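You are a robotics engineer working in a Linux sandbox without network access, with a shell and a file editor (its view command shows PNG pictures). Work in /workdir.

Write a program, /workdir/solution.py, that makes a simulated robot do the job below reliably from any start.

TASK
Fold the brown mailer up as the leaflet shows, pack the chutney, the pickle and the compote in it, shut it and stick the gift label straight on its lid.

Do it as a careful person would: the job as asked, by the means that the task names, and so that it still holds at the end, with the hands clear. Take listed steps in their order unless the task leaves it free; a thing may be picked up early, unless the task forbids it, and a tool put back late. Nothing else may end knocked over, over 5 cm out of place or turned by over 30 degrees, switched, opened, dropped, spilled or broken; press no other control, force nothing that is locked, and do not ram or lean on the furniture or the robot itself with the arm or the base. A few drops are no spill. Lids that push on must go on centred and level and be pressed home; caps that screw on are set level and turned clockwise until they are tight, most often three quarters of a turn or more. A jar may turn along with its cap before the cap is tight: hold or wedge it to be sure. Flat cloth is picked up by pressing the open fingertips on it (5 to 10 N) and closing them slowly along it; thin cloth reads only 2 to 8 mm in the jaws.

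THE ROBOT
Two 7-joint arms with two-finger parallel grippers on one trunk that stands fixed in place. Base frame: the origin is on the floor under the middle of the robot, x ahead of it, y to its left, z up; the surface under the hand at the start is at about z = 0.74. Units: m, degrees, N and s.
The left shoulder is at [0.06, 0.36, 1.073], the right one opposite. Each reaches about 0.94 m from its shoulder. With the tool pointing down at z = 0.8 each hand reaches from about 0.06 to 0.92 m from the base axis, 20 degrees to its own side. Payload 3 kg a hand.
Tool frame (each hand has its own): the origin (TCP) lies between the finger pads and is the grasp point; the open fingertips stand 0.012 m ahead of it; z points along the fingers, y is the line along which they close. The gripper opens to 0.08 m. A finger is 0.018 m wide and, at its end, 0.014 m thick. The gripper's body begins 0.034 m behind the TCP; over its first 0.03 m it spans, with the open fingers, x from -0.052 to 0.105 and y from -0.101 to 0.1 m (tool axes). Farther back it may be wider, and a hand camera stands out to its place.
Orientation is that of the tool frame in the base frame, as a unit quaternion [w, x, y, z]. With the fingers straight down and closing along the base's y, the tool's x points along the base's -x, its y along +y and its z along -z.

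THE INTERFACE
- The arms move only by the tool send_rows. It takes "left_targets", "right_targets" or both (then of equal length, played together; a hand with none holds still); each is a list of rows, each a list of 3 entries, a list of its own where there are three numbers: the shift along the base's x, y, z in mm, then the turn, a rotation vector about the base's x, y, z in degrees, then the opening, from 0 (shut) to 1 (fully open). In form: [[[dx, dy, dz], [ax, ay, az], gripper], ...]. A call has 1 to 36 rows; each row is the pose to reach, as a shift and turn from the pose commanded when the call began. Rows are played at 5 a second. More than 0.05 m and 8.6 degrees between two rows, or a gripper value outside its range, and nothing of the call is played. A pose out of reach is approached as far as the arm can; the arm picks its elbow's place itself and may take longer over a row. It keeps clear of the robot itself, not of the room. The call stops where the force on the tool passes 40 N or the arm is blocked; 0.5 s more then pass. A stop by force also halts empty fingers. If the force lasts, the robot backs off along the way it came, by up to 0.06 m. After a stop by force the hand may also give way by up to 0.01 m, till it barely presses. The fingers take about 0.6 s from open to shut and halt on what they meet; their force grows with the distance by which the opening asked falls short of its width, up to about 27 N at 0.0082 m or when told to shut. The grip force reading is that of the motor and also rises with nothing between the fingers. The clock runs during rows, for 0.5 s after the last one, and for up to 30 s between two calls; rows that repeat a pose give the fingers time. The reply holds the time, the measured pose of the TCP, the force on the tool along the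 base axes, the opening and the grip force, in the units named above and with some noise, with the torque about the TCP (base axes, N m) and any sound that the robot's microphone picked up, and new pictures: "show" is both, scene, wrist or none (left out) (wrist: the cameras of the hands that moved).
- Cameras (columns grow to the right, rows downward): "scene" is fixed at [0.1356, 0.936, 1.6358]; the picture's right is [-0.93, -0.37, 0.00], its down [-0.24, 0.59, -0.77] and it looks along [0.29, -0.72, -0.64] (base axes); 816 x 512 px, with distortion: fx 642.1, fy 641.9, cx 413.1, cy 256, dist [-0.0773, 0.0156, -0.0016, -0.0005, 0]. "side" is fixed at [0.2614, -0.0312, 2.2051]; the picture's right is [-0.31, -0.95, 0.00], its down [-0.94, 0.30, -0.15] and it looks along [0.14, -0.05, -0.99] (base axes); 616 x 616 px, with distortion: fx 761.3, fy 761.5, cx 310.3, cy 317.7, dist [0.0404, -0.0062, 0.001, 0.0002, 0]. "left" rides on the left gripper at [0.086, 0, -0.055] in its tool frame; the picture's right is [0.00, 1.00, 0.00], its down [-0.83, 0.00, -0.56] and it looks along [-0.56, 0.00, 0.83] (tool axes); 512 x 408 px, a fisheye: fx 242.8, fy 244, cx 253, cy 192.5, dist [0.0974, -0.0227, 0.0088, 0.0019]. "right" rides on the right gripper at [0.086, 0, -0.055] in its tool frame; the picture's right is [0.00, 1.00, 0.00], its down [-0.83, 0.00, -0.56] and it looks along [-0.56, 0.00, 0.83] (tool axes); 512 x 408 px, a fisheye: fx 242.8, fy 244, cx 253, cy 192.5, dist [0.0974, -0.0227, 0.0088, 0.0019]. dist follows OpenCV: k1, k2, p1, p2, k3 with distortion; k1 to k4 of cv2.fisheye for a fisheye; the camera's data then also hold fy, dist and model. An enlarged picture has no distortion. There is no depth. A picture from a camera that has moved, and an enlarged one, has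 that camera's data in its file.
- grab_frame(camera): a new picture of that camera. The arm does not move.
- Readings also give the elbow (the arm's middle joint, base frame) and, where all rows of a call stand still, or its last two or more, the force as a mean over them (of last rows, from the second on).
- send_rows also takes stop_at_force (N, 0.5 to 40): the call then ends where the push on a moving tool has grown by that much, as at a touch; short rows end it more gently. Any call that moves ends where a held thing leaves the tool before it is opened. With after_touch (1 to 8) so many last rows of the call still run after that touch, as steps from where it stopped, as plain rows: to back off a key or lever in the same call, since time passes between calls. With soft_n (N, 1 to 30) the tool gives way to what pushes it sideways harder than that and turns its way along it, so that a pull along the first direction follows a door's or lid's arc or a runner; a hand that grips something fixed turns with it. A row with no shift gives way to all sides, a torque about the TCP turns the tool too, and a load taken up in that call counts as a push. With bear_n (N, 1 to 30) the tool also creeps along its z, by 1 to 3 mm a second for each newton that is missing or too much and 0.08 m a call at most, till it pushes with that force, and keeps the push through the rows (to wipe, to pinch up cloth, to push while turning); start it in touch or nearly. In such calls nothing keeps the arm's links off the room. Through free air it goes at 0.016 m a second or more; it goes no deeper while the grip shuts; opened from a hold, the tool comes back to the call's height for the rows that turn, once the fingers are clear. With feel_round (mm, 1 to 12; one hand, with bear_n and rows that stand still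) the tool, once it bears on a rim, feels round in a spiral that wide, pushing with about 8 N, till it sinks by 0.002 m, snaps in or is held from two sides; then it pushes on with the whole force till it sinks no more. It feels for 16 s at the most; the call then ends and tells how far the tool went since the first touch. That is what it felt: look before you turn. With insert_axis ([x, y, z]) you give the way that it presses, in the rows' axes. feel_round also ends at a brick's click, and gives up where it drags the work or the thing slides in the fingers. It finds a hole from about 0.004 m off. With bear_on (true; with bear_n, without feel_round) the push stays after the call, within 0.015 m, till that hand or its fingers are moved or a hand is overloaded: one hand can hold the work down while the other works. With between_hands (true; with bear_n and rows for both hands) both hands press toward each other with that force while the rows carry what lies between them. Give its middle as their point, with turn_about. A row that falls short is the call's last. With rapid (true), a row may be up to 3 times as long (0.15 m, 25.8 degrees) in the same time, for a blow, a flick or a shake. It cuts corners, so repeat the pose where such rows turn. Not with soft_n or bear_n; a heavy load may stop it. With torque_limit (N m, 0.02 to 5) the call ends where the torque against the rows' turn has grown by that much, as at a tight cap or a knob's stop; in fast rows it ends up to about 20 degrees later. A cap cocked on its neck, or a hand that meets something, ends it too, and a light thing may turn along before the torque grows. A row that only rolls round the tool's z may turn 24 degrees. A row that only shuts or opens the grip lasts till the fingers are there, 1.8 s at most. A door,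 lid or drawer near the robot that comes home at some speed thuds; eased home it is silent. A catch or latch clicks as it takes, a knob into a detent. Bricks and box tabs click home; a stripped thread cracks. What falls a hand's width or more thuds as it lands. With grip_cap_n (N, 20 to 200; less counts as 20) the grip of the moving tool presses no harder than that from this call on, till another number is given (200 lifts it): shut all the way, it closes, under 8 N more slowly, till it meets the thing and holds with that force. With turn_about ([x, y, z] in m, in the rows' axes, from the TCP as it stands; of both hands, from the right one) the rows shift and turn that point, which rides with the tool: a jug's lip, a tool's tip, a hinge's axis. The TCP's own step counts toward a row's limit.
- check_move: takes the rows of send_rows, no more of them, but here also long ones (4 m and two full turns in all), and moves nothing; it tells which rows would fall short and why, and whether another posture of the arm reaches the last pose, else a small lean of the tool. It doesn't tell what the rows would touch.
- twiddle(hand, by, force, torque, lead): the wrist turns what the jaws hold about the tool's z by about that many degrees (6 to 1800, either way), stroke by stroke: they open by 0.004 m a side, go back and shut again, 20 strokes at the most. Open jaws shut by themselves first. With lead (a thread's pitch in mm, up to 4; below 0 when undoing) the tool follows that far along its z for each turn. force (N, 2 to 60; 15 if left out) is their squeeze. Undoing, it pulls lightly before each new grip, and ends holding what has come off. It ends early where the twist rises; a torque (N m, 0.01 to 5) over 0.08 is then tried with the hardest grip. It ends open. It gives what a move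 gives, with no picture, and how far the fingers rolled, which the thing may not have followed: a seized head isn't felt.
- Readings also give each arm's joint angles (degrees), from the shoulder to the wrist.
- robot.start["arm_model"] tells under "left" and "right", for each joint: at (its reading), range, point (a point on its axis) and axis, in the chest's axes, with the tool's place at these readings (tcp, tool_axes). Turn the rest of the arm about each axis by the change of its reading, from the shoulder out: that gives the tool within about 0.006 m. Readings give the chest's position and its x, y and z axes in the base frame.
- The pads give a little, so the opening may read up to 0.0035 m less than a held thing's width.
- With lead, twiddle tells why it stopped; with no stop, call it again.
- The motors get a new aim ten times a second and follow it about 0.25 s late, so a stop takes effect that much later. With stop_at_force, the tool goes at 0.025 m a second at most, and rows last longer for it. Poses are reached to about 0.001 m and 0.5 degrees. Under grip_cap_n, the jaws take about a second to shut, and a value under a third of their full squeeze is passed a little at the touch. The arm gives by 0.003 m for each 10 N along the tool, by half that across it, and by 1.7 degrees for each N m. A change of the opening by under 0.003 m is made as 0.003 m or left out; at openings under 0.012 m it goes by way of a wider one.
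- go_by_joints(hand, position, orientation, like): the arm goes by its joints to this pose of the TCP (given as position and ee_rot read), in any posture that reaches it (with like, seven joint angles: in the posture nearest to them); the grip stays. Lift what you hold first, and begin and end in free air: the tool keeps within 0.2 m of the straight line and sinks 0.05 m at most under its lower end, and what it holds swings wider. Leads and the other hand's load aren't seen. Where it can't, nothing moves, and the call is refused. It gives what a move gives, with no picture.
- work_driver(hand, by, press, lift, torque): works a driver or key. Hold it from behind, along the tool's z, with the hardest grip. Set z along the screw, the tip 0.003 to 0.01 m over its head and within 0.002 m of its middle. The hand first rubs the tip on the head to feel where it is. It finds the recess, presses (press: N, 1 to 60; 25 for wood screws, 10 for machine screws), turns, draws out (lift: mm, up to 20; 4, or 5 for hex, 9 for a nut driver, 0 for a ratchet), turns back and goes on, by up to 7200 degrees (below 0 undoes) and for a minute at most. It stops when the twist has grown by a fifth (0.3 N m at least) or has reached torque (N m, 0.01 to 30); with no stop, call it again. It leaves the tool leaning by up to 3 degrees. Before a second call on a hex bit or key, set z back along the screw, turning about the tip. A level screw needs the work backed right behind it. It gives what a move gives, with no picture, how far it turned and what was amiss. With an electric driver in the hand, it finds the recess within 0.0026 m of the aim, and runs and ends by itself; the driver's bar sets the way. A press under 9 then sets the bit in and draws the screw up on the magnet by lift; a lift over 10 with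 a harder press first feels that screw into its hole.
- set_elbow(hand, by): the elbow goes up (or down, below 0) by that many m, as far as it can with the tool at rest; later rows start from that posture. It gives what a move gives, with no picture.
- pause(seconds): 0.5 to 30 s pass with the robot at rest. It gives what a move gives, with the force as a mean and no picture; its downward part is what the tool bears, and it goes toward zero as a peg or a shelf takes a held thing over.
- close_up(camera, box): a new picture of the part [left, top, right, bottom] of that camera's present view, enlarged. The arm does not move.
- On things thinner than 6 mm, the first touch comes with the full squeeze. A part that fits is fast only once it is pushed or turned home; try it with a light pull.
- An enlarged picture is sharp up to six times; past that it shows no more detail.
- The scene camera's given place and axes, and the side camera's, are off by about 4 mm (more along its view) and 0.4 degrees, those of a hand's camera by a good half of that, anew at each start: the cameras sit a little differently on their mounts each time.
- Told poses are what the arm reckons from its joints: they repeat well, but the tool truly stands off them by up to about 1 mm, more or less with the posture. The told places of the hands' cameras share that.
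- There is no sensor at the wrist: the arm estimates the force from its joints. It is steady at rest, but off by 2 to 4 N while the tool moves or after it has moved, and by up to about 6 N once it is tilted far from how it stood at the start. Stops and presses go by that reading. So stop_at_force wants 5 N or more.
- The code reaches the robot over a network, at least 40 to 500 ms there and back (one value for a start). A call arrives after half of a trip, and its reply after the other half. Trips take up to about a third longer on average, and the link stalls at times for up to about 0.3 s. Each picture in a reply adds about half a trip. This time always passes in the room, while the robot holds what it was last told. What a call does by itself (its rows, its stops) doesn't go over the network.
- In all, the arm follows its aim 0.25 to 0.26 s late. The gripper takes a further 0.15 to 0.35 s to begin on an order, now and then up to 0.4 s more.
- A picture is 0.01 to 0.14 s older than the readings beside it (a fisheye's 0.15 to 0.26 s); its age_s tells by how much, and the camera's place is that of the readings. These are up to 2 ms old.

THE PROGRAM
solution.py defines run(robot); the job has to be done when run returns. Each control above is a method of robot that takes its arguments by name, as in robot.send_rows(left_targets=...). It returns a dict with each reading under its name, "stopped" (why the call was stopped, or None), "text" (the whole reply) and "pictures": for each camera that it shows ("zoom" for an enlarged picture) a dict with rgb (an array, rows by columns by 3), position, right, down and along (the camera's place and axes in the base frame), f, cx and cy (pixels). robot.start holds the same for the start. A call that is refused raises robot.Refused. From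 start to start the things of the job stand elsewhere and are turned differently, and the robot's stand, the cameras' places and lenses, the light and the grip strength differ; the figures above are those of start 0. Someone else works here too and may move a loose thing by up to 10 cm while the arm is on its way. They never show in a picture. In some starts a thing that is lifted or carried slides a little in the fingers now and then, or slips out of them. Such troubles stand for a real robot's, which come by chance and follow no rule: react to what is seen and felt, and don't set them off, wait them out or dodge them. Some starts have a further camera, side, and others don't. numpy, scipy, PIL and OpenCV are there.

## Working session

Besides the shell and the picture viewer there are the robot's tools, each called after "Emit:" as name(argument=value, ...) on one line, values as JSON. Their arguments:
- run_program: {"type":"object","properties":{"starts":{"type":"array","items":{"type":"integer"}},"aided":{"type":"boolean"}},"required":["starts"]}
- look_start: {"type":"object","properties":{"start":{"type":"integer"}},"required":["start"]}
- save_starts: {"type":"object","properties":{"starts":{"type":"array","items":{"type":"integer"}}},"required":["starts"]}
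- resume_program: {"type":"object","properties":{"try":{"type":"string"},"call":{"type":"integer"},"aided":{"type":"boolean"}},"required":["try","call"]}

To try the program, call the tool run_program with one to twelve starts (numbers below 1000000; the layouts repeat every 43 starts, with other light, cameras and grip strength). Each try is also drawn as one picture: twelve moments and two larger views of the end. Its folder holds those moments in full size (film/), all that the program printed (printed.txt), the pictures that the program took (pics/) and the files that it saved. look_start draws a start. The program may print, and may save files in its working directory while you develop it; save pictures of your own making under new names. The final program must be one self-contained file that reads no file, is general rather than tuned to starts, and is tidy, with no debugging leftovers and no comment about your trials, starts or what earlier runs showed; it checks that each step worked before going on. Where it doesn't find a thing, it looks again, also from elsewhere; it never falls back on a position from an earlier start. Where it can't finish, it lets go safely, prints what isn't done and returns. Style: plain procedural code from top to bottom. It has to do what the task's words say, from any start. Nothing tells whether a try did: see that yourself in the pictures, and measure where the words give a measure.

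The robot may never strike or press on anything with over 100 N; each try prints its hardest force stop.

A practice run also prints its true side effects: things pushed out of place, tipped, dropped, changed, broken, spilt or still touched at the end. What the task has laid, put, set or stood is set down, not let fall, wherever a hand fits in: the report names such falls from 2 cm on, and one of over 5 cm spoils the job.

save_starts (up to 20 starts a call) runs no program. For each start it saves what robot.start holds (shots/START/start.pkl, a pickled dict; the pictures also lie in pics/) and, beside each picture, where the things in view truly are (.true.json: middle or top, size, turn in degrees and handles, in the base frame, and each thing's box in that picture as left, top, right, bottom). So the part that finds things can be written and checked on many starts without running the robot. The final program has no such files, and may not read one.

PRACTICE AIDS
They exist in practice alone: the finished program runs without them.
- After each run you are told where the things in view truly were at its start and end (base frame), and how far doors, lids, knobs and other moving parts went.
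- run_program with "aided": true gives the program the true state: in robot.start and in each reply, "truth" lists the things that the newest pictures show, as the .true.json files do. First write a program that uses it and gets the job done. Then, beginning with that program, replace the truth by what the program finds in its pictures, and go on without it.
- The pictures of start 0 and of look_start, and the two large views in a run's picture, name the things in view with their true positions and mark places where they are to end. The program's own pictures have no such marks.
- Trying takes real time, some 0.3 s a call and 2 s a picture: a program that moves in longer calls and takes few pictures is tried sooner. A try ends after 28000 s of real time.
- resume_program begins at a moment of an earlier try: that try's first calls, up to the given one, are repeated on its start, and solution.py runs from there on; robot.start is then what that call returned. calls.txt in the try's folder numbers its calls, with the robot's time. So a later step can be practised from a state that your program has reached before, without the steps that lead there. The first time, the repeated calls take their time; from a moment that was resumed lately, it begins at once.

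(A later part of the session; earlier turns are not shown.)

```bash
cd /workdir && cat src/p7_pack.py src/p8_label.py src/dbg.py src/x_latch.py src/x_label.py
```

```text
# ---------------------------------------------------------------- packing

PACKING = {'chutney': (4, 0), 'pickle': (-24, 30), 'compote': (-24, -33)}  # where the fingers fit beside each jar


def shift_tray():
    """Take the tray by its right wall and slide it to where the lid and the label are in easy reach."""
    places = np.array([(x, y, 0) for x in range(440, 541, 5) for y in np.arange(-200, 1, 10) + S['place'][1]])
    tray = np.array([to_world(rectangle(-67, 67, -110, 110), place) for place in places])
    goal = places[np.argmin(shortfall('inland', tray, 15) + shortfall('clearance', tray, 80)
                            + np.linalg.norm(places[:, :2] - (465, 30), axis=1) / 10)]
    for _ in range(3):
        if (abs(S['place'] - goal) < (15, 30, 5)).all():
            return
        hover('left', pose_at((-20, 300, 150), DOWN, 80))
        hover('right', finger_pose('right', -15, 105, 45, 45, finger=0))
        move('right', finger_pose('right', -15, 105, 45, 45, finger=0))
        set_jaws('right', 0)
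        S['place'] = goal
        move('right', finger_pose('right', -15, 105, 45, 0, finger=0), speed=60)
        set_jaws('right', 45)
        inspect('right', -20, 270)


def jars_in_box():
    """The places, in the box frame, of the jars that stand in the tray."""
    hover('left', pose_at((-15, 0, 150), DOWN, 80))
    seen = find_jars(look('left')[0], S['place'], 140, 1, JAR_HEIGHT + 3)
    places = [to_box((x, y, TABLE))[:2] for x, y, _ in seen]
    return [place for place in places if (abs(place) < (50, 85)).all()]


def round_the_wing(place, opening):
    """Poses at carrying height from above a jar's place to the tray, clear of the lid's upright wing."""
    x, y, _ = to_box(vec(*place[:2], TABLE))
    return [pose_at((*point, 120), DOWN, opening) for point in ((x, max(y, 290)), (min(x, -30), max(y, 290)), (-30, 230))]


def push_jar(start, end, opening):
    """Lower the fingertips into the tray at `start` and push on to `end`."""
    move('left', pose_at((*start, 62), DOWN, opening))
    move('left', pose_at((*start, 30), DOWN, opening), pose_at((*end, 30), DOWN, opening), speed=60)
    back = 0.75 * vec(*end) + 0.25 * vec(*start)
    move('left', pose_at((*back, 32), DOWN, opening), pose_at((*back, 90), DOWN, opening))


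def pack_jar(name):
    before = len(jars_in_box())
    for _ in range(4):
        move('left', *round_the_wing(S['jars'][name], 80)[::-1], speed=220)
        pick_jar(name)
        rise('left', 75)
        move('left', *round_the_wing(S['jars'][name], 0), speed=200)
        observe(['right'])
        if holds_jar():
            move('left', pose_at((*PACKING[name], 120)))
            set_jar_down(to_world((*PACKING[name], 0)), 3, S['place'][2], 60)
        if len(jars_in_box()) > before:
            return
    raise RuntimeError(f'the {name} is not in the box')


def pack():
    shift_tray()
    hover('right', finger_pose('right', -20, 345, 170, 80, finger=0))
    pack_jar('chutney')
    push_jar((-42, 0), (0, 0), 24)
    pack_jar('pickle')
    push_jar((-24, -18), (-24, 15), 0)
    pack_jar('compote')


# ---------------------------------------------------------------- shutting the lid

LID_HINGE, LID_LENGTH = vec(66.5, 70.5), 130  # x and z of the hinge


def side_pose(hand, x, y, z, opening, thickness=0):
    """The hand lies level and comes from its own side; the front finger's tip is at this point."""
    side = SIDE[hand]
    return pose_at((x, side * y, z), rx(-side * 90) @ rz(90 * side) @ DOWN, opening,
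                   (0, side * (opening / 2 + thickness), 12))


def top_pose(x, z, opening, lean=0, thickness=0, y=0, finger=1):
    """The left hand closes along the box's x; its front (1) or back (-1) finger's tip is at this point."""
    return pose_at((x, y, z), ry(lean) @ rz(-90) @ DOWN, opening, (0, -finger * (opening / 2 + thickness), 12))


def outer_face(angle, length):
    """A point on the outer face of a flap of the upright lid, which is bent toward the robot by `angle`."""
    return length * along(angle + 90) + 1.5 * along(angle)


def clamp_wing(hand):
    """Sweep the wing round and squeeze it flat on the lid."""
    def behind(angle, length, opening, thickness=0):
        return side_pose(hand, *(vec(66.5, 97) + outer_face(angle, length)), 155, opening, thickness)

    go_by_joints(hand, side_pose(hand, 95, 280, 230, S[hand][2], 14), 10)
    move(hand, side_pose(hand, 95, 200, 155, 60, 14), side_pose(hand, 95, 142, 155, 60, 14))
    move(hand, *(behind(angle, 47, 60, 14) for angle in range(0, 91, 15)),
         *(behind(*step) for step in ((100, 35, 60), (115, 37, 55), (130, 38, 48), (145, 38, 38), (160, 38, 26),
                                      (170, 38, 14))), side_pose(hand, 66.5, 59, 155, 0), speed=80, dwell=3)
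    return gap(hand) > 4.5


def release_wing(hand):
    move(hand, side_pose(hand, 51.5, 59, 155, 30), side_pose(hand, 36.5, 59, 155, 60), dwell=1)
    move(hand, side_pose(hand, 36.5, 200, 155, 60), side_pose(hand, 36.5, 280, 230, 60))


def straighten_wing():
    """The long squeeze leaves the right wing bent too far in; a finger round its edge pushes it back."""
    def hook(x, y, z=150, yaw=50):
        return pose_at((x, -y, z), rz(-yaw) @ rx(80) @ rz(-90) @ DOWN, 0, (0, 14, 12))

    if move('right', hook(-25, 130, 170, 35), hook(-25, 62), hook(20, 62)):
        move('right', hook(20, 100), speed=50, dwell=1)
        move('right', hook(20, 70), hook(-25, 70))
    move('right', hook(-25, 130, 170, 35), side_pose('right', 36.5, 280, 230, 0))


def hold_tuck_flap():
    hover('left', top_pose(31.5, 305, 70, y=290))
    move('left', top_pose(31.5, 305, 70), top_pose(31.5, 235, 70), speed=200)
    move('left', top_pose(66.5, 235, 0), dwell=3)
    move('left', top_pose(66.5, 231, 0), speed=20)
    return gap('left') > 1.2


def tuck_claw(lid):
    """The front finger holds the tuck flap bent under, the back finger lies on the lid."""
    tip = outer_face(118, 38) + (0, LID_LENGTH)
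    return top_pose(*(LID_HINGE + rz(lid)[:2, :2] @ tip), (1.5 - tip[0]) / cos(50), 50 - lid)


def bend_tuck_flap():
    def behind(angle, length, thickness=0):
        return top_pose(*(LID_HINGE + (0, LID_LENGTH) + outer_face(angle, length)), 70,
                        np.interp(angle, (30, 100), (25, 50)), thickness)

    go_by_joints('left', top_pose(100, 320, S['left'][2], 25, 14, 250), 30)
    return (move('left', top_pose(100, 320, 70, 25, 14), top_pose(88, 245, 70, 25, 14))
            and move('left', *(behind(angle, 45, 14) for angle in (0, 15, 30, 45)),
                     *(behind(angle, 38) for angle in (55, 70, 85, 100, 118)), tuck_claw(0), speed=80, dwell=2))


def lower_lid():
    """Swing the lid down till the tuck flap is inside the front wall, then press it home."""
    move('left', *map(tuck_claw, np.linspace(0, 55, 8)))
    move('left', *map(tuck_claw, (60, 65, 70)), speed=60)
    reach = np.linalg.norm(tip_of('left', (0, S['left'][2] / 2, 12))[::2] - LID_HINGE)
    move('left', *(top_pose(*(LID_HINGE + outer_face(lid, reach + further)), opening, lean, finger=-1)
                   for lid, further, lean, opening in ((72, 3, -18, 70), (76, 8, -12, 80), (82, 12, -6, 80),
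                                                       (87, 16, 0, 80), (90, 16, 0, 80), (94, 16, 0, 80))),
         speed=30, dwell=2)
    rise('left', 70)


def shut():
    hover('left', pose_at((-20, 290, 200), DOWN, 80))
    observe(HANDS)
    if not (hold_tuck_flap() and clamp_wing('right')):
        raise RuntimeError('the right wing could not be creased')
    move('right', side_pose('right', 66.5, 59, 151, 0), speed=20)
    move('left', top_pose(41.5, 235, 50), dwell=2)
    move('left', top_pose(41.5, 315, 50), top_pose(41.5, 315, 50, y=290), speed=200)
    if not clamp_wing('left'):
        raise RuntimeError('the left wing could not be creased')
    release_wing('left')
    if not bend_tuck_flap():
        raise RuntimeError('the tuck flap could not be bent')
    release_wing('right')
    straighten_wing()
    lower_lid()
    closing = ('lid', 'tuck', 'left wing', 'right wing')
    inspect('left', -20, 200, **dict.fromkeys(closing, 90))
    if min(S['folds'][name] for name in closing) < 78:
        raise RuntimeError('the lid is not shut')
    S['locked'] += closing
    S['folds'].update(dict.fromkeys(closing, 90))


# ---------------------------------------------------------------- the gift label

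LID_TOP, LABEL_SHIFT = 70.5, -20  # the leaflet shows the label right of the lid's middle
PITCH, BITE = 50, 14  # of the fingers under the level, and how much of the label they take


def pinch_pose(place, point, opening, swing, steeper=0):
    """The right fingertips at a point of this frame, the pads sloping forward and swung in their plane."""
    rotation = rz(place[2]) @ ry(PITCH + steeper - 90) @ rz(-90) @ DOWN @ ry(swing)
    return to_world(point, place) - rotation @ vec(0, 0, 12), rotation, opening


def spot_label():
    """Look down on the feeder till the label is seen under the hand."""
    for shift in ((0, 0), (0, 0), (0, 80), (70, 0), (0, 0), (-50, 0), (0, 0)):
        aim = S['label'][:2] + shift + (20, 0)
        go_by_joints('right', (vec(*aim, TABLE + 230), DOWN, 80))
        label = find_label(look('right')[0], aim, 260, 1)
        if label is not None:
            S['label'] = label
            if np.linalg.norm(label[:2] - aim) < 45:
                return
    raise RuntimeError('the label is not on its feeder')


def peel_label():
    """Pinch the end that overhangs the feeder and peel the label off; gives the hand's swing."""
    def path(swing):
        return [pinch_pose(S['label'], (BITE - LABEL_LENGTH / 2 + x, 0, LABEL_HEIGHT + z), opening, swing, steeper)
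                for x, z, opening, steeper in ((-15, 90, 34, 15), (-28, 2, 34, 0), (0, 2, 34, 0), (0, 5, 0, 0),
                                               (1, 15, 0, 0), (5, 35, 0, 0), (13, 60, 0, 0), (30, 100, 0, 8),
                                               (50, 140, 0, 8))]

    def effort(swing):
        return solve_arm('right', path(swing)[1], 10)[1] + abs(swing) / 15

    for swing in sorted((0, 20, -20, 35), key=effort):
        above, before, under, shut_on, *peeling = path(swing)
        go_by_joints('right', above, 10, before)
        if in_reach('right', path(swing)):
            break
    if move('right', above, before, under, speed=100):
        move('right', shut_on, dwell=5)
        move('right', *peeling, speed=60)
    else:
        move('right', above)
    return swing


def lay_label(swing):
    """Touch the label's hanging end on the lid and roll the rest down while drawing back."""
    def at(x, height, opening=0):
        return pinch_pose(S['place'], (x, LABEL_SHIFT, LID_TOP + height), opening, swing)

    far_end, lowest = LABEL_LENGTH / 2, 17 + 9 * abs(sin(swing)) * sin(PITCH)
    go_by_joints('right', at(far_end - 54, 150), 10)
    observe(['left'])
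    move('right', at(far_end - 54, 100), dwell=4)
    rolling = [at(far_end - np.sqrt(97 ** 2 - height ** 2), height) for height in (81, 70, 55, 40, 28, lowest)]
    move('right', *rolling, speed=40)
    set_jaws('right', 14, 4)
    move('right', shifted(S['right'], (-35, 0, 0)), speed=30)
    move('right', shifted(S['right'], (-10, -20, 90)))


def label_on_lid():
    """The label's place in the box frame, or None."""
    hover('left', pose_at((30, 0, 190), DOWN, 80))
    observe(['left'])
    label = find_label(look('left')[0], S['place'], 160, 1, LID_TOP)
    return None if label is None else vec(*to_box((*label[:2], TABLE))[:2], label[2] - S['place'][2])


def press_label(label):
    """Dab the label down with both fingertips, from its far end to its near end."""
    dabs = [pose_at((label[0] + x, label[1], LID_TOP + z), DOWN, 30) for x in np.linspace(48, -48, 8) for z in (6, -3, 6)]
    move('left', dabs[0])
    move('left', *dabs, speed=25)
    rise('left', 120)


def stick_label():
    hover('left', pose_at((0, 260, 170), DOWN, 80))
    for _ in range(3):
        spot_label()
        lay_label(peel_label())
        go_by_joints('right', pose_at((0, -330, 230), DOWN, 80))
        label = label_on_lid()
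        if label is not None:
            press_label(label)
            return
        hover('left', pose_at((0, 260, 170), DOWN, 80))
    raise RuntimeError('the label is not on the lid')



# ================================================================ DEV ONLY
import pickle, json, glob, time as _time
np.set_printoptions(precision=1, suppress=True, linewidth=220)
D={'n':0,'truth':{}}
_command=command
def command(name,**k):
    D['n']+=1
    try: r=_command(name,**k)
    except Exception as e: print('  REFUSED',D['n'],name,str(e)[:200]); raise
    if 'truth' in r:
        t=r['truth']; t=t['things'] if isinstance(t,dict) else t; D['truth']={x['name']:x for x in t}
    if name in('send_rows','go_by_joints','pause'):
        for l in r['text'].split('\n'):
            if l.startswith('heard'): print('  SOUND',D['n'],l)
            if 'out of reach' in l: print('  SHORT',D['n'],l[:160])
        if r['stopped']: print('  STOP',D['n'],r['stopped'][:100])
    return r
_make_view=make_view
def make_view(hand,picture):
    v=_make_view(hand,picture); v['n']=D['n']
    pickle.dump({'hand':hand,'pic':picture,'truth':D['truth'],'S':{k:S[k] for k in('place','folds','mount','white')}},open(f"view{D['n']:03d}{hand[0]}.pkl",'wb'))
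    return v
TN={'back':'back wall','front':'front wall','lid':'lid','tuck':'tuck flap'}
for _h in HANDS: TN.update({_h+' back ear':_h+' back ear',_h+' front ear':_h+' front ear',_h+' outer':_h+' outer wall',_h+' ridge':_h+' wall top',_h+' inner':_h+' inner wall',_h+' wing':_h+' lid wing'})
def tfolds(): return {k:D['truth']['brown mailer '+n]['now'] for k,n in TN.items() if 'brown mailer '+n in D['truth']}
def tplace():
    t=D['truth']; A=[];B=[]
    piv={'':(0,0),' back wall':(66.5,0),' front wall':(-66.5,0),' left outer wall':(0,108.4),' right outer wall':(0,-108.4)}
    flat={' lid':(135.4,0),' tuck flap':(265.2,0),' left wall top':(0,177.4),' right wall top':(0,-177.4),' left inner wall':(0,184.2),' right inner wall':(0,-184.2),' left back ear':(101.7,105),' right back ear':(101.7,-105),' left front ear':(-101.7,105),' right front ear':(-101.7,-105),' left lid wing':(198.7,97),' right lid wing':(198.7,-97)}
    for n,p in {**piv,**flat}.items():
        x=t.get('brown mailer'+n)
        if x is None: continue
        q=x.get('pivot',x['centre'])
        if n in flat and q[2]>0.7425: continue
        A.append(p); B.append(np.array(q[:2])*1000)
    m=t.get('brown mailer')
    if len(A)<2 and not m: return None
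    A=np.array(A,float); B=np.array(B); a=A-A.mean(0); b=B-B.mean(0); sn=(a[:,0]*b[:,1]-a[:,1]*b[:,0]).sum(); cs=(a*b).sum()
    if m: sn+=3000*sin(m['yaw']+90); cs+=3000*cos(m['yaw']+90)
    yaw=np.degrees(np.arctan2(sn,cs))
    return np.r_[B.mean(0)-rz(yaw)[:2,:2]@A.mean(0),yaw]
def ab(n): return ''.join(w[0] for w in n.split()) if ' ' in n else n[0].upper()
def elbows(): return [round(swivel(h,arm_chain(h,S['last'][h+'_joint angles'])[2])) for h in HANDS]
def others(tag):
    names=JARS if 'jar' in tag else ('gift label',) if 'label' in tag else ()
    tp=tplace(); tp=S['place'] if tp is None else tp
    return [f"{n[:4]}{to_box(np.array(t['centre'])*1000,tp).round()}"+(f"t{t['tilt']}" if t.get('tilt') else '')+(f" yaw{(t['yaw']-tp[2])%180-90:.0f} z{np.array(t['foot_top_z'])*1000-740}" if n[0]=='g' else '') for n,t in D['truth'].items() if n in names]
def note(tag,*more):
    tp=tplace(); tf=tfolds()
    fs=' '.join(f"{ab(k)}={v:.0f}"+(f"/{tf[k]:.0f}" if k in tf and abs(tf[k]-v)>1.5 else '') for k,v in S['folds'].items() if (abs(v)>1.5 and abs(v-90.5)>2.5) or abs(tf.get(k,v)-v)>2.5)
    print(f"[{D['n']} {S['last']['time_s']:.0f}s] {tag}",*more,'|',S['place'] if tp is None else S['place']-tp,fs,'| F',force('left').round(),force('right').round(),'sw',elbows(),*others(tag))
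import builtins, copy, traceback, functools
LOG=open("log.txt","w") if "OFFLINE" not in globals() else None
def print(*a,**k): builtins.print(*a,**k,file=LOG,flush=True)
def traced(name,extra=lambda r:''):
    f=globals()[name]
    def g(*a,**k):
        r=f(*a,**k); note(name,*[x for x in a if isinstance(x,(str,list,tuple))][:3],extra(r)); return r
    g.__name__=name; globals()[name]=g
_fit=fit_mailer
def fit_mailer(*a,**k):
    r=_fit(*a,**k)
    D['fit']=r[3],r[4]
    if r[4]<0.8: print('   fit',r[3],round(r[4],2),r[0])
    return r
for _n in ('pick_jar','set_jar_down','slide_blank','lift_flap','bend_flap','raise_wall','hold_both_walls','raise_side_wall','roll_in','latch','hold_left_ridge','choose_workplace','shift_tray','jars_in_box','push_jar','clamp_wing','release_wing','straighten_wing','hold_tuck_flap','bend_tuck_flap','lower_lid','spot_label','peel_label','lay_label','label_on_lid','press_label'): traced(_n,lambda r:'' if r is None else r)
traced('observe',lambda r:'%d %.2f'%D['fit'])
for _n in globals().get('TRACE',()): traced(_n)
_mb=move_both
def move_both(paths,**k):
    r=_mb(paths,**k)
    if D.get('verbose') or not r:
        tf=tfolds(); print('    mv',D['n'],*[f"{h[0]}{tip_of(h)} g{gap(h):.1f} F{force(h).round()}" for h in paths],' '.join(f'{ab(k)}={v:.0f}' for k,v in tf.items() if abs(v)>1.5 and abs(v-90.5)>2.5))
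    return r
def run(robot):
    first=0
    if robot.start['time_s']>0:
        best=(1e9,)
        for f in sorted(glob.glob('/workdir/runs/*/stage*.pkl')):
            d=pickle.load(open(f,'rb')); l=d['S']['last']
            e=abs(l['time_s']-robot.start['time_s'])*.3+sum(1000*np.linalg.norm(np.subtract(l[h+'_position'],robot.start[h+'_position'])) for h in HANDS)
            if e<=best[0]: best=(e,f,d)
        builtins.print('resume',best[:2]); S.update({'clicks':0,'carried':None,**best[2]['S']},robot=robot,last=robot.start); first=best[2]['i']; D['n']=best[2]['n']
    else: start_up(robot)
    try:
        for i,step in list(enumerate(STEPS))[first:]:
            pickle.dump({'i':i,'n':D['n'],'S':{k:({a:b for a,b in v.items() if a!='pictures'} if k=='last' else v) for k,v in S.items() if k!='robot'}},open(f'stage{i}.pkl','wb'))
            print('== STAGE',i,step.__name__,'after call',D['n']); step()
        builtins.print('DONE')
    except Exception as e:
        print(traceback.format_exc()); builtins.print('FAILED in',step.__name__,repr(e)[:200])
    for c in ('scene','side'):
        try: cv2.imwrite(f'end_{c}.png',command('grab_frame',camera=c)['pictures'][c]['rgb'][:,:,::-1])
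        except Exception: pass
    note('end')
def restore_at(robot,run_name,call):
    """dev: state for resume_program at any call of a run"""
    ds=[pickle.load(open(f,'rb')) for f in glob.glob(f'/workdir/runs/{run_name}/stage*.pkl')]
    d=max((d for d in ds if d['n']<=call),key=lambda d:d['n']); S.update({'clicks':0,'carried':None,**d['S']},robot=robot,last=robot.start); D['n']=call
    vs=[f for f in sorted(glob.glob(f'/workdir/runs/{run_name}/view*.pkl')) if d['n']<int(f[-8:-5])<=call]
    if vs: S.update(pickle.load(open(vs[-1],'rb'))['S'])
    if d['n']<call:
        for h in HANDS: S[h]=(*measured(h),gap(h))
    command('pause',seconds=0.5)
def tab(hand):
    tf=tfolds(); o,r,i=(tf.get(hand+' '+n,np.nan) for n in('outer','ridge','inner'))
    return (vec(108.5,1.5)+69*along(o)+6.8*along(o+r)+69.3*along(o+r+i)).round(1),o,r,i
def wall_state(tag,hand):
    tp=tplace(); tf=tfolds(); p,R=measured(hand); g=gap(hand); s=SIDE[hand]
    tp=S['place'] if tp is None else tp
    a=to_box(p+R@vec(0,-s*g/2,12),tp); t=tab(hand)
    print(f"  {D['n']} {tag} A y{a[1]*s:.1f} z{a[2]:.1f} g{g:.1f} G{S['last'][hand+'_grasp_force']:.0f} F{force(hand).round()} tab{t[0]} o{t[1]:.1f} r{t[2]:.1f} i{t[3]:.1f} box{(tp-S['place']).round(1)} B{tf.get('back')} F{tf.get('front')} ears {tf.get(hand+' back ear')} {tf.get(hand+' front ear')} H{force(OTHER[hand]).round()}")
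_mb2=move_both
def move_both(paths,**k):
    r=_mb2(paths,**k)
    if D.get('wall'): wall_state('',D['wall'])
    return r
def run(robot):
    restore_at(robot,'072_start20',255); hand=D['wall']='left'
    def astride(y, z, opening):
        return finger_pose(hand, 0, y, z, opening, finger=0)
    move(hand, astride(100, 34, 22), astride(102, 34, 18), astride(104, 34, 14), speed=15, dwell=3)
    move(hand, astride(105, 34, 60), dwell=2)
    move(hand, astride(121, 33, 60), astride(121, 24, 56), speed=25)
    move(hand, *(astride(121, 23, opening) for opening in (50, 45, 40, 36, 32)))
    move(hand, astride(121, 22, 28), dwell=2)
    move(hand, astride(120, 17, 28), speed=20,dwell=1)
    for y in np.arange(119,111,-1.):
        move(hand, astride(y, 17, 28), dwell=1)
        if 'click' in S['heard']: break
def run(robot):
    start_up(robot); command('pause',seconds=0.5)
    move('left',(vec(450,350,1050),DOWN,80)); move('right',(vec(470,-380,1080),DOWN,80)); command('grab_frame',camera='right')
    l=D['truth']['gift label']; place=vec(l['centre'][0]*1000,l['centre'][1]*1000,(l['yaw']+180)%180-90); print(place)
    def at(x,z,p,sw):
        R=rz(place[2]) @ ry(p - 90) @ rz(-90) @ DOWN @ ry(sw)
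        return to_world((x-43,0,75+z), place) - R @ vec(0, 0, 12), R, 34
    for p in (50,62):
        for sw in (0,-20,20,35):
            path=[at(-15,90,p+15,sw),at(-28,2,p,sw),at(0,2,p,sw),at(5,35,p,sw),at(30,100,p+8,sw),at(50,140,p+8,sw)]
            cs=[solve_arm('right',path[i],10) for i in (0,1)]
            x,y,z,w=Rotation.from_matrix(path[0][1]).as_quat()
            try: _command('go_by_joints',hand='right',position=(path[0][0]/1000).tolist(),orientation=[w,x,y,z],like=cs[1][0].tolist())
            except robot.Refused as e: print(p,sw,'refused',[round(c[1],1) for c in cs],cs[1][0].round()); continue
            S['right']=path[0]
            r=robot.check_move(right_targets=[[(q[0]-path[0][0]).tolist(),turn_between(path[0][1],q[1]).tolist(),.5] for q in path[1:]])
            print(p,sw,[round(c[1],1) for c in cs],cs[1][0].round(),np.round(S['last']['right_joint angles']),r['text'].replace('\n',' ')[:150])
    print(r.keys(),r)
```

```bash
cd /workdir && cat src/p2_vision.py; cat tools/ed.py tools/ev.sh tools/lg.sh tools/sq.sh tools/ld.py; ls tries 2>/dev/null | tail -20; ls
```

```text
# ---------------------------------------------------------------- seeing the mailer

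def make_view(hand, picture):
    """A hand camera's picture with its pixels sorted into card (+1), table or floor (-1) and the rest (0)."""
    rgb = picture['rgb'].astype(np.float32) + 4
    shell = rgb[385:400, 200:300].mean((0, 1))  # the hand's white shell gives the camera's colour cast
    white = S['white'].setdefault(hand, shell)
    red, green, blue = np.log(cv2.GaussianBlur(rgb, (0, 0), 0.8) / white).transpose(2, 0, 1)
    warmth, yellowness = red - blue, 2 * green - red - blue
    card, floor = (warmth > 0.22) & (yellowness > 0.02), (warmth > 0.22) & (yellowness < -0.02)
    table = warmth < -0.12
    return {'hand': hand, 'rgb': rgb, 'white': white, 'brownness': warmth + 2 * yellowness, 'table': table,
            'kind': card.astype(np.float32) - (table | floor), 'lens': picture,
            'at': np.array(picture['position']) * 1000,
            'axes': np.array([picture['right'], picture['down'], picture['along']]).T}


def pixels(view, points, mount=None):
    """Fisheye projection; `mount` is the camera's shift and turn off its told place."""
    mount = S['mount'][view['hand']] if mount is None else mount
    lens = view['lens']
    x, y, z = np.moveaxis(((points - view['at']) @ view['axes'] - mount[:3]) @ turn(mount[3:]), -1, 0)
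    radius = np.hypot(x, y) + 1e-9
    angle = np.minimum(np.arctan2(radius, z), 1.7)
    scale = angle * np.polyval([*lens['dist'][::-1], 1], angle ** 2) / radius
    return np.stack([lens['cx'] + lens['f'] * x * scale, lens['cy'] + lens['fy'] * y * scale], -1)


def sample(image, places, outside=0):
    places = places.astype(np.float32)
    return cv2.remap(image, places[..., 0], places[..., 1], cv2.INTER_LINEAR, borderValue=(outside,) * 3)


def fill_panels(shape, outlines):
    """Mask of the panels, given the projected marks of one or more of their faces."""
    mask = np.zeros(shape, np.uint8)
    for outline in outlines:
        for number in range(len(PANELS)):
            cv2.fillPoly(mask, [np.round(outline[MARK_PANEL == number] * 16).astype(np.int32)], 1, shift=4)
    return mask


def model_mask(view, place, folds):
    faces = [pixels(view, folded(MARK_POINT + (0, 0, z), MARK_PANEL, place, folds)) for z in (0, 1.5, 3)]
    return fill_panels(view['kind'].shape, faces), faces


def find_edges(view, place, folds, reach):
    """Match the model's silhouette with the card's edges within `reach` pixels of it.

    Gives the blank's points, their panels, the edge normals, the pixels found, and how many
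    silhouette points lay in clear view.
    """
    mask, (lower, middle, upper) = model_mask(view, place, folds)
    ahead = pixels(view, folded(MARK_POINT + MARK_DIRECTION + (0, 0, 1.5), MARK_PANEL, place, folds)) - middle
    normal = ahead[:, ::-1] * (1, -1) / (np.linalg.norm(ahead, axis=1, keepdims=True) + 1e-9)
    normal = np.vstack([normal, -normal])
    mark = np.tile(np.arange(len(middle)), 2)
    on_top = ((upper - lower)[mark] * normal).sum(1) > 0
    start = np.where(on_top[:, None], upper[mark], lower[mark])

    def profile(image, offsets, outside=0):
        return sample(image, start[:, None] + normal[:, None] * offsets[..., None], outside)

    free = profile(mask.astype(np.float32), vec(2, 3.5, 5), 1).max(1) < 0.3
    mark, on_top, start, normal = mark[free], on_top[free], start[free], normal[free]
    if len(mark) == 0:
        return np.zeros((0, 3)), mark, normal, start, 0
    offsets = np.arange(-reach, reach + 0.1, 0.5)
    inside, outside = (profile(view['kind'], offsets + d) for d in (-2.5, 2.5))
    drop = profile(view['brownness'], offsets - 1) - profile(view['brownness'], offsets + 1)
    score = np.where((inside > 0.7) & (outside < 0.1), drop * (1 - 0.3 * abs(offsets) / reach), 0)
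    rough = offsets[score.argmax(1)]
    # The background's share of each pixel, which the card's shading doesn't change, gives the edge finely.
    colours = profile(view['rgb'], rough[:, None] + np.arange(-3.75, 4, 0.5), 1)
    card = colours[:, :3].mean(1, keepdims=True)
    foreign = colours - card * (colours * card).sum(2, keepdims=True) / (card ** 2).sum(2, keepdims=True)
    ground = foreign[:, -3:].mean(1, keepdims=True)
    share = (foreign[:, 3:-3] * ground).sum(2) / np.maximum((ground ** 2).sum(2), 1)
    found = start + normal * (rough + 2.5 - 0.5 * share.clip(-0.2, 1.2).sum(1))[:, None]
    good = score.max(1) > 0.12
    in_view = good | (abs(profile(view['kind'], vec(-3, 3))) > 0.7).all(1)
    points = MARK_POINT[mark] + np.outer(on_top, (0, 0, 3))
    return points[good], MARK_PANEL[mark][good], normal[good], found[good], in_view.sum()


def fit_mailer(views, slack, calibrate=False):
    """Fit the mailer's place, the folds named in `slack` (name: spread) and maybe the camera mounts.

    Gives the place, the folds, the mounts, the number of edge points that agree and their share.
    """
    names = list(slack)
    first = np.r_[S['place'], [S['folds'][name] for name in names], np.zeros(12 * calibrate)]
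    spread = np.r_[3, 3, 1.5, list(slack.values()), ([2.5] * 3 + [0.3] * 3) * 2 * calibrate]

    def unpack(values):
        mounts = dict(zip(HANDS, values[-12:].reshape(2, 6))) if calibrate else S['mount']
        return values[:3], {**S['folds'], **dict(zip(names, values[3:]))}, mounts

    def misses(values):
        place, folds, mounts = unpack(values)
        return np.concatenate([((pixels(view, folded(points, panel, place, folds), mounts[view['hand']]) - found)
                                * normal).sum(1) for view, (points, panel, normal, found, _) in zip(views, edges)])

    values = first.copy()
    for reach in (12, 7, 4, 3):
        place, folds, S['mount'] = unpack(values.copy())
        edges = [find_edges(view, place, folds, reach) for view in views]
        for softness in (reach / 2, reach / 4, reach / 5):
            miss = misses(values)
            slope = np.array([misses(values + step) - miss for step in np.eye(len(values)) * 0.01]).T / 0.01
            weight = 0.3 / (1 + (miss / softness) ** 2) ** 2
            values = values - np.linalg.solve(slope.T * weight @ slope + np.diag(spread ** -2.0),
                                              slope.T @ (weight * miss) + (values - first) / spread ** 2)
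    agree = (abs(misses(values)) < 1.5).sum()
    return (*unpack(values), agree, agree / max(sum(edge[4] for edge in edges), 1))


def scan_fold(views, name):
    """The angle of one fold at which the model covers most card and least background."""
    def cover(angle):
        return sum((model_mask(view, S['place'], {**S['folds'], name: angle})[0] * view['kind']).sum()
                   for view in views) - 40 * abs(angle - S['folds'][name]) ** 0.5

    return max(np.r_[S['folds'][name], 0:100:9], key=cover)


def plan_grid(centre, half, cell):
    """World points of a square grid on the table; rows run along x and columns along y."""
    steps = np.arange(-half, half + 1e-6, cell)
    x, y = np.meshgrid(centre[0] + steps, centre[1] + steps, indexing='ij')
    return np.stack([x, y, np.full_like(x, TABLE)], -1)


def search_mailer(views, reach, swing):
    """The place within `reach` mm and `swing` degrees where the mailer's shadow on the table fits best."""
    cell, half = 4, 440
    x, y, yaw = S['place']
    grid = plan_grid((x, y), half + reach, cell)
    seen = [sample(view['kind'], pixels(view, grid)) for view in views]
    best = (-np.inf,)
    for trial in yaw + np.arange(-swing, swing + 1, 3):
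        marks = folded(MARK_POINT, MARK_PANEL, (x, y, trial), S['folds'])
        score = 0
        for view, image in zip(views, seen):
            height = view['at'][2] - TABLE
            stretch = height / np.maximum(view['at'][2] - marks[:, 2:], 0.3 * height)
            shadow = view['at'][:2] + (marks - view['at'])[:, :2] * stretch - (x, y)
            mask = fill_panels((2 * half // cell + 1,) * 2, [(shadow[:, ::-1] + half) / cell]).astype(np.float32)
            score = score + cv2.matchTemplate(image, mask - cv2.blur(mask, (11, 11)), cv2.TM_CCORR)
        row, column = np.unravel_index(score.argmax(), score.shape)
        best = max(best, (score.max(), x + row * cell - reach, y + column * cell - reach, trial))
    return vec(*best[1:])


def sub(p,*pairs):
    p='/workdir/src/'+p; s=open(p).read()
    for a,b in pairs:
        assert s.count(a)==1,(p,a,s.count(a)); s=s.replace(a,b)
    open(p,'w').write(s)
def between(p,a,b,new):
    p='/workdir/src/'+p; s=open(p).read(); i=s.index(a); j=s.index(b,i+1) if b else len(s); open(p,'w').write(s[:i]+new+s[j:])
#!/bin/bash
# ev.sh run: only the events (stops, shortfalls, refusals, bad fits) with the stage
for d in /workdir/runs/$1*; do echo "=== $(basename $d)"; awk '/STOP|SHORT|REFUSED|^   fit|Error|SOUND/{print; p=1; next} /^== STAGE/{next} p&&/^\[/{print "      -> " $2,$3,$4,$5; p=0}' $d/log.txt | sed 's/out of reach, approached as far as the arm can://; s/the force on the tool passed its limit//; s/(the readings.*//; s/stopped in //; s/ (1 is at the shoulder)//; s/  */ /g' | grep -v 'click, click' | cut -c1-${2:-150}; done
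#!/bin/bash
# lg.sh run [n]: tail of logs
for d in /workdir/runs/$1*; do echo "=== $(basename $d)"; grep -v '^  File\|^     \|^    [a-z_]*(.*)$\|^Traceback\|^$' $d/log.txt | sed 's/out of reach, approached as far as the arm can://; s/  */ /g; s/\. / /g; s/\.\]/]/g; s/\[ /[/g; s/ (1 is at the shoulder)//' | cut -c1-${3:-200} | tail -${2:-10}; done
sq () 
{ 
    sed 's/out of reach, approached as far as the arm can://; s/the force on the tool passed its limit//; s/(the readings.*//; s/  */ /g; s/\. / /g; s/\.\]/]/g; s/\[ /[/g; s/ (1 is at the shoulder)//' | cut -c1-${1:-210}
}
import sys,time,glob,pickle; sys.path.insert(0,'/workdir/tools')
from truth import truth,start
for f in sorted(glob.glob('/workdir/src/p[0-9]*.py')): exec(open(f).read())
OFFLINE=1; _mv=make_view; CW=choose_workplace
exec(open('/workdir/src/dbg.py').read()); make_view=_mv
def load(run,pat='*'):
    out=[]; S['white']={}
    for f in sorted(glob.glob(f'/workdir/runs/{run}*/view{pat}.pkl')):
        d=pickle.load(open(f,'rb')); S['white']=d['S'].get('white',S['white']); v=make_view(d['hand'],d['pic']); v['truth']=d['truth']; v['S']=d['S']; v['file']=f; out.append(v)
    return out
def restore(v):
    import copy; S.update(copy.deepcopy(v['S'])); D['truth']=v['truth']
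def draw(v,scale=2,place=None,folds=None):
    im=cv2.resize((v['rgb']-4).clip(0,255).astype(np.uint8)[:,:,::-1],None,fx=scale,fy=scale,interpolation=cv2.INTER_CUBIC)
    place=S['place'] if place is None else place; folds=folds or S['folds']
    for u in model_mask(v,place,folds)[1][2]: cv2.circle(im,tuple(((u+.5)*scale-.5).round().astype(int).tolist()),0,(0,0,255),-1)
    for u in find_edges(v,place,folds,4)[3]: cv2.circle(im,tuple(((u+.5)*scale-.5).round().astype(int).tolist()),1,(0,255,0),-1)
    return im
__pycache__
dev
mk.sh
pics
runs
shots
solution.py
src
start0
tools
view
```

```bash
cd /workdir && ls runs | tail -20; nproc; . tools/sq.sh; for s in 2 20; do echo "=== $s"; awk '/STAGE 4/,/STAGE 6/' runs/076_start$s/log.txt | sq 190; done
```

```text
070_start41
071_start16
071_start20
071_start41
072_start12
072_start16
072_start20
072_start31
072_start41
073_start20
074_start20
075_start2
075_start20
075_start31
076_start2
076_start20
076_start31
076_start33
076_start41
076_start6
2
=== 2
== STAGE 4 fold_left after call 228
[232 380s] bend_flap left | [-0.2 -0.6 -0.5] li=24/72 ri=25 | F [2 0 0] [-4 1 16] sw [3, -35]
[235 383s] observe ['left'] left inner 228 0.97 | [-0.3 -1.5 -0.2] li=74/72 ri=25 | F [1 -1 1] [-5 1 17] sw [-10, -35]
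[240 392s] raise_side_wall left | [-0.3 -0.7 -0.3] lo=0/37 li=74/56 rbe=92/94 ri=25 | F [1 -1 0] [-4 1 17] sw [0, -35]
[243 396s] observe ['left'] left outer 137 0.91 | [-0.9 -0.9 -0.5] lo=37 li=55 rbe=92/94 ri=25 | F [1 -1 2] [-3 1 17] sw [-3, -35]
[247 406s] roll_in left True | [-1.3 0.7 -0.7] lo=37/90 lr=0/11 li=55/140 rbe=92/95 ri=25 | F [2 -2 4] [-1 -1 17] sw [-2, -35]
 SOUND 267 heard: click, click
 STOP 267 stopped in row 2 (left hand): at 40 N 
 mv 268 l[2.6 116.8 25.7] g28.2 F[1 1 3] rfe=88
[273 439s] latch left True | [-2.6 -3.6 0.1] lo=37/90 lr=0/89 li=55/90 rfe=92/87 ri=25 | F [0 -1 0] [4 1 17] sw [0, -35]
[276 443s] observe ['left'] left outer 152 0.98 | [-0.3 -0.7 -0.5] rfe=92/87 ri=25 | F [1 -0 1] [3 1 18] sw [6, -35]
[280 450s] observe ['right'] 248 0.96 | [0.3 -1.3 -0.2] rfe=92/86 ri=23 | F [2 0 2] [-0 1 -0] sw [6, 17]
== STAGE 5 fold_right after call 280
[285 458s] hold_left_ridge | [0.4 -0.9 -0.3] ri=23 | F [-2 -2 14] [-0 1 0] sw [-6, 17]
[287 459s] observe ['right'] 244 0.95 | [0.7 -0.7 -0.2] ri=23 | F [-2 -2 14] [-0 1 0] sw [-6, 17]
[291 469s] bend_flap right | [0.4 -0.9 -0.3] rbe=92/88 rfe=92/86 ri=23/71 | F [-2 -3 14] [-1 -1 -1] sw [-6, 34]
[294 471s] observe ['right'] right inner 205 0.90 | [1 0 -0.5] ri=74/71 | F [-2 -1 14] [0 1 -0] sw [-6, 27]
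 SHORT 298 right hand row 7 (row 7: the arm would meet the other arm; short by 0.006 m and 0.0 degrees)
 mv 298 r[-0.4 -109.2 120.7] g2.9 F[-2 -3 3] ro=83 rr=-3 ri=21
[299 481s] raise_side_wall right | [0.3 0.3 -0.5] rbe=92/89 rfe=92/89 ri=74/59 | F [-1 -0 14] [-1 -0 -1] sw [-6, 40]
 SHORT 300 right hand row 1 (row 1: the arm would meet the other arm; short by 0.012 m and 0.0 degrees)
 mv 300 r[-0.4 -109.7 122.8] g49.9 F[-1 -1 -2] ri=59
 fit 113 0.77 [434.1 128.6 3.3]
 fit 104 0.73 [434.4 128.5 3.3]
 fit 104 0.75 [434.8 133 2.9]
 fit 115 0.73 [434.5 133.1 2.8]
[308 489s] observe ['right'] right outer 158 0.82 | [0.7 -0.6 -0.4] ro=39 ri=58 | F [0 0 14] [0 1 -2] sw [-6, 40]
[313 504s] roll_in right True | [0.8 -2.7 -0.1] ro=39/90 rr=0/14 ri=58/139 | F [-1 1 14] [0 2 5] sw [-6, 48]
 STOP 338 stopped in row 2 (right hand): at 42 N 
 mv 339 r[2.4 -113.2 28.1] g27.9 F[-1 -1 3] rr=66 ri=109
[347 546s] latch right False | [0.5 4.7 0.1] rbe=92/89 ro=39/52 rr=0/38 ri=58/75 | F [-1 -1 12] [1 0 -2] sw [-6, 51]
 fit 172 0.75 [434.4 123.3 3.2]
 fit 173 0.75 [434.3 122.6 3.4]
[352 550s] observe ['right'] right outer 186 0.81 | [0.2 -2 0.6] ro=52 rr=35/38 ri=77/75 | F [-1 -1 12] [1 1 -1] sw [-6, 50]
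[357 564s] roll_in right True | [0.5 -2.4 0.6] rbe=92/90 ro=52/89 rr=35/53 ri=77/106 | F [0 0 12] [-1 2 1] sw [-6, 47]
 SOUND 362 heard: click, click
[366 578s] latch right True | [1.5 -1 1.2] li=90/93 ro=52/90 rr=35/88 ri=77/91 | F [0 -3 12] [-1 -2 -1] sw [-6, 49]
[369 580s] observe ['right'] right outer 130 0.90 | [1.1 1 -0.3] li=90/93 | F [-1 -4 12] [0 1 -0] sw [-6, 48]
[373 586s] observe ['left'] 148 0.97 | [-0 -0.3 -0.5] lr=90/87 li=90/93 | F [2 -0 1] [1 0 -1] sw [6, 48]
== STAGE 6 pack after call 373
=== 20
== STAGE 4 fold_left after call 246
[250 394s] bend_flap left | [-0.2 0.5 -0.3] li=24/71 ri=25 rw=0/-5 | F [-2 -2 -2] [0 -0 16] sw [47, 35]
[253 397s] observe ['left'] left inner 233 0.99 | [-0 -0.6 -0.1] li=74/71 ri=25 rw=0/-5 | F [1 -2 -1] [0 1 17] sw [40, 34]
[258 408s] raise_side_wall left | [-0 -0.5 -0 ] lo=0/37 li=74/55 ri=25 rw=0/-5 | F [1 -3 -1] [1 -1 16] sw [22, 35]
[261 410s] observe ['left'] left outer 162 0.95 | [-0.8 -1 -0.4] lo=36 li=55 ri=25 rw=0/-5 | F [1 0 -1] [1 -1 16] sw [42, 35]
[266 422s] roll_in left True | [-0.9 0.3 -0.3] lo=36/90 lr=0/11 li=55/140 ri=25 rw=0/-4 | F [1 -5 2] [1 -4 17] sw [4, 35]
 SOUND 277 heard: click, click
[281 442s] latch left True | [-0.5 -2.8 -0.1] lo=36/90 lr=0/88 li=55/91 rbe=92/88 rfe=92/87 ri=25 rw=0/-4 | F [1 -2 -1] [2 1 15] sw [-4, 35]
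[284 445s] observe ['left'] left outer 155 0.98 | [-0.5 -0.3 -0.3] rbe=92/88 rfe=92/87 ri=25 rw=0/-4 | F [2 -2 -1] [2 1 16] sw [-4, 35]
[288 454s] observe ['right'] 248 0.96 | [0.2 -0.4 -0.3] rfe=92/85 ri=24 rw=0/-4 | F [0 -1 -2] [0 -1 2] sw [-4, 17]
== STAGE 5 fold_right after call 288
[293 460s] hold_left_ridge | [0.1 -0.3 -0.2] ri=24 rw=0/-4 | F [-4 -0 11] [0 0 1] sw [9, 17]
[295 462s] observe ['right'] 248 0.96 | [-0.1 -0.2 -0.1] ri=24 rw=0/-4 | F [-4 -0 10] [1 0 1] sw [9, 17]
[299 471s] bend_flap right | [-0.2 -3.6 0 ] rbe=92/85 rfe=92/85 ri=24/70 | F [-3 -2 12] [2 1 2] sw [9, 51]
[302 474s] observe ['right'] right inner 213 0.93 | [0.4 0.3 -0.4] ri=73/70 | F [-4 -2 13] [-1 -1 0] sw [9, 44]
 SHORT 306 right hand row 6 (row 6: joint 1 at its end; short by 0.015 m and 0.0 degrees)
 mv 306 r[0.2 -133.5 113.6] g3.0 F[-1 -3 0] lr=88 rfe=88 ro=64 ri=38 rw=-4
[307 482s] raise_side_wall right | [-0.1 -0.1 -0.3] rbe=92/88 rfe=92/88 ri=73/62 rw=0/-4 | F [-1 -2 11] [-0 -1 2] sw [9, 84]
[311 488s] observe ['right'] right outer 153 0.81 | [0.7 0.2 -0.8] ro=27 ri=55/62 | F [-0 -2 10] [1 -1 1] sw [9, 7]
 STOP 314 stopped in row 1 (left hand): at 40 N 
 mv 315 r[-0.9 -186.3 47.1] g3.0 F[1 1 1] lr=87 rbe=88 rfe=88 ro=18 ri=66
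 SHORT 316 right hand row 6 (row 6: joint 1 at its end; short by 0.015 m and 0.0 degrees)
 mv 316 r[0.7 -134 114.1] g2.7 F[1 -3 0] lr=87 li=94 ro=68 rr=-2 ri=30 rw=-4
[317 497s] raise_side_wall right | [-2.9 8.1 0.4] lr=90/86 li=90/94 rfe=92/88 ro=27/39 ri=55/62 rw=0/-4 | F [2 -3 11] [1 -1 0] sw [8, 84]
[321 502s] observe ['right'] right outer 142 0.88 | [1.5 6.8 -0.1] lr=90/85 li=90/95 ro=36 ri=55/63 | F [1 -4 11] [-1 0 0] sw [8, 7]
 SHORT 324 right hand row 2 (row 2: joint 1 at its end; short by 0.012 m and 5.0 degrees)
 mv 324 r[-0.4 -124.9 71 ] g50.1 F[1 -0 2] lr=84 li=95 ro=54 rr=5 ri=104
[324 509s] roll_in right False | [1.9 5.7 0.2] lr=90/84 li=90/95 rbe=93/88 rfe=92/88 ro=36/54 rr=0/5 ri=55/104 | F [0 -3 12] [1 -0 2] sw [8, 46]
 fit 163 0.68 [430.6 200.7 1.8]
 fit 163 0.7 [430.8 200.5 2.1]
 fit 164 0.69 [431.4 200.9 1.7]
 fit 162 0.69 [430.8 200.4 2.1]
 fit 140 0.69 [429.5 202.1 2.5]
 fit 142 0.69 [429.5 202.6 2.7]
 fit 181 0.7 [429.5 191.3 2.9]
 fit 183 0.72 [429.4 193.6 2.8]
[335 519s] observe ['right'] right outer 183 0.72 | [2.8 1.7 1.5] lr=90/86 li=90/95 ro=50 rr=34/2 ri=76/70 | F [0 -2 10] [-2 1 0] sw [8, -16]
[339 531s] roll_in right True | [4.1 -6.4 2 ] lr=90/86 li=90/94 ro=50/90 rr=34/17 ri=76/138 | F [1 -4 15] [0 5 8] sw [8, 85]
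 STOP 340 stopped in row 3 (left hand): at 40 N 
 mv 341 r[-0.4 -95.8 35.1] g19.8 F[-1 -2 0] lr=85 li=95 rr=28 ri=134
 SOUND 346 heard: click, click
[352 546s] latch right True | [5.8 -1.4 1 ] lr=90/85 li=90/96 rbe=93/90 ro=50/90 rr=34/88 ri=76/91 rw=0/-4 | F [1 -4 11] [0 -0 -1] sw [8, 80]
[356 551s] observe ['right'] right outer 146 0.98 | [0.9 0.3 -0.3] lr=90/84 li=90/96 rw=0/-4 | F [1 -4 10] [-1 -2 1] sw [8, 14]
[360 556s] observe ['left'] 155 0.97 | [-0.5 0 -0.2] lr=90/84 li=90/96 rw=0/-4 | F [0 -1 -2] [-2 -1 0] sw [-4, 14]
== STAGE 6 pack after call 360
```

```bash
cd /workdir && head -c 1500 runs/076_start20/calls.txt; sed -n 303,308p runs/076_start20/calls.txt | cut -c1-300; ls runs/076_start20 | head -30 | tr '\n' ' '; cat tools/ik.py | head -40
```

```text
1 2.8 s send_rows
2 4.0 s pause
3 4.0 s grab_frame
4 4.2 s grab_frame
5 6.5 s send_rows
6 7.5 s pause
7 7.6 s grab_frame
8 7.8 s grab_frame
9 10.0 s send_rows
10 11.1 s pause
11 11.2 s grab_frame
12 11.3 s grab_frame
13 16.3 s send_rows
14 17.4 s pause
15 17.5 s grab_frame
16 17.7 s grab_frame
17 20.8 s send_rows
18 21.8 s pause
19 21.9 s grab_frame
20 22.1 s grab_frame
21 23.5 s send_rows
22 24.6 s pause
23 24.7 s grab_frame
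24 24.9 s grab_frame
25 28.0 s send_rows
26 29.1 s pause
27 29.1 s grab_frame
28 29.3 s grab_frame
29 34.6 s send_rows
30 36.9 s send_rows
31 38.0 s pause
32 38.1 s grab_frame
33 40.1 s send_rows
34 42.5 s send_rows
35 43.2 s send_rows
36 44.7 s send_rows
37 46.2 s send_rows
38 48.0 s send_rows
39 49.1 s pause
40 49.2 s grab_frame
41 51.7 s send_rows
42 52.8 s pause
43 52.9 s grab_frame
44 55.5 s send_rows
45 57.5 s send_rows
46 58.3 s send_rows
47 60.2 s send_rows
48 61.4 s send_rows
49 62.8 s send_rows
50 64.6 s send_rows
51 68.6 s send_rows
52 69.5 s set_elbow
53 70.6 s pause
54 70.7 s grab_frame
55 72.6 s send_rows
56 74.4 s send_rows
57 75.2 s send_rows
58 77.9 s send_rows
59 79.0 s set_elbow
60 80.2 s send_rows
61 81.6 s send_rows
62 83.4 s send_rows
63 86.0 s send_rows
64 87.3 s set_elbow
65 88.4 s pause
66 88.5 s grab_frame
67 90.4 s send_rows
68 92.2 s send_rows
69 93.0 s send_rows
70 95.6 s send_rows
71 96.8 s set_elbow
72 98.0 s send_rows
73 99.4 s send_rows
74 101.2 s send_rows
75 102.4 s send_rows
76 105.2 s send_rows
77 106.3 s pause
78 106303 475.6 s send_rows
304 476.7 s send_rows
305 479.1 s send_rows
306 480.9 s send_rows
307 482.5 s send_rows
308 484.1 s send_rows
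calls.txt end_scene.png end_side.png film film.png log.txt pics printed.txt solution.py stage0.pkl stage1.pkl stage2.pkl stage3.pkl stage4.pkl stage5.pkl stage6.pkl stage7.pkl stage8.pkl view000l.pkl view000r.pkl view003l.pkl view004r.pkl view007l.pkl view008r.pkl view011l.pkl view012r.pkl view015l.pkl view016r.pkl view019l.pkl view020r.pkl exec(open('/workdir/tools/ld.py').read()); P=builtins.print
st=start(12); S.update(last=st,arm_model=st['arm_model'],place=vec(470,0,0))
def ik(hand,pose,elbow=20,w=0.2):
    low, high = np.array(S['arm_model'][hand]['range']).T
    def misses(angles):
        position, rotation, joints = arm_chain(hand, angles)
        return np.r_[position - pose[0], 3 * turn_between(pose[1], rotation), w * (swivel(hand, joints) - elbow)]
    ps=[least_squares(misses, vec(0, 25, -10 * SIDE[hand], 130, 0, 25, roll), bounds=(low + 3, high - 3),max_nfev=60) for roll in (-135, -45, 45)]
    b=min(ps,key=lambda p:round(p.cost,2)); j=arm_chain(hand,b.x)[2]
    return np.linalg.norm(b.fun[:6]),b.x,swivel(hand,j),j[5],j[3]
```

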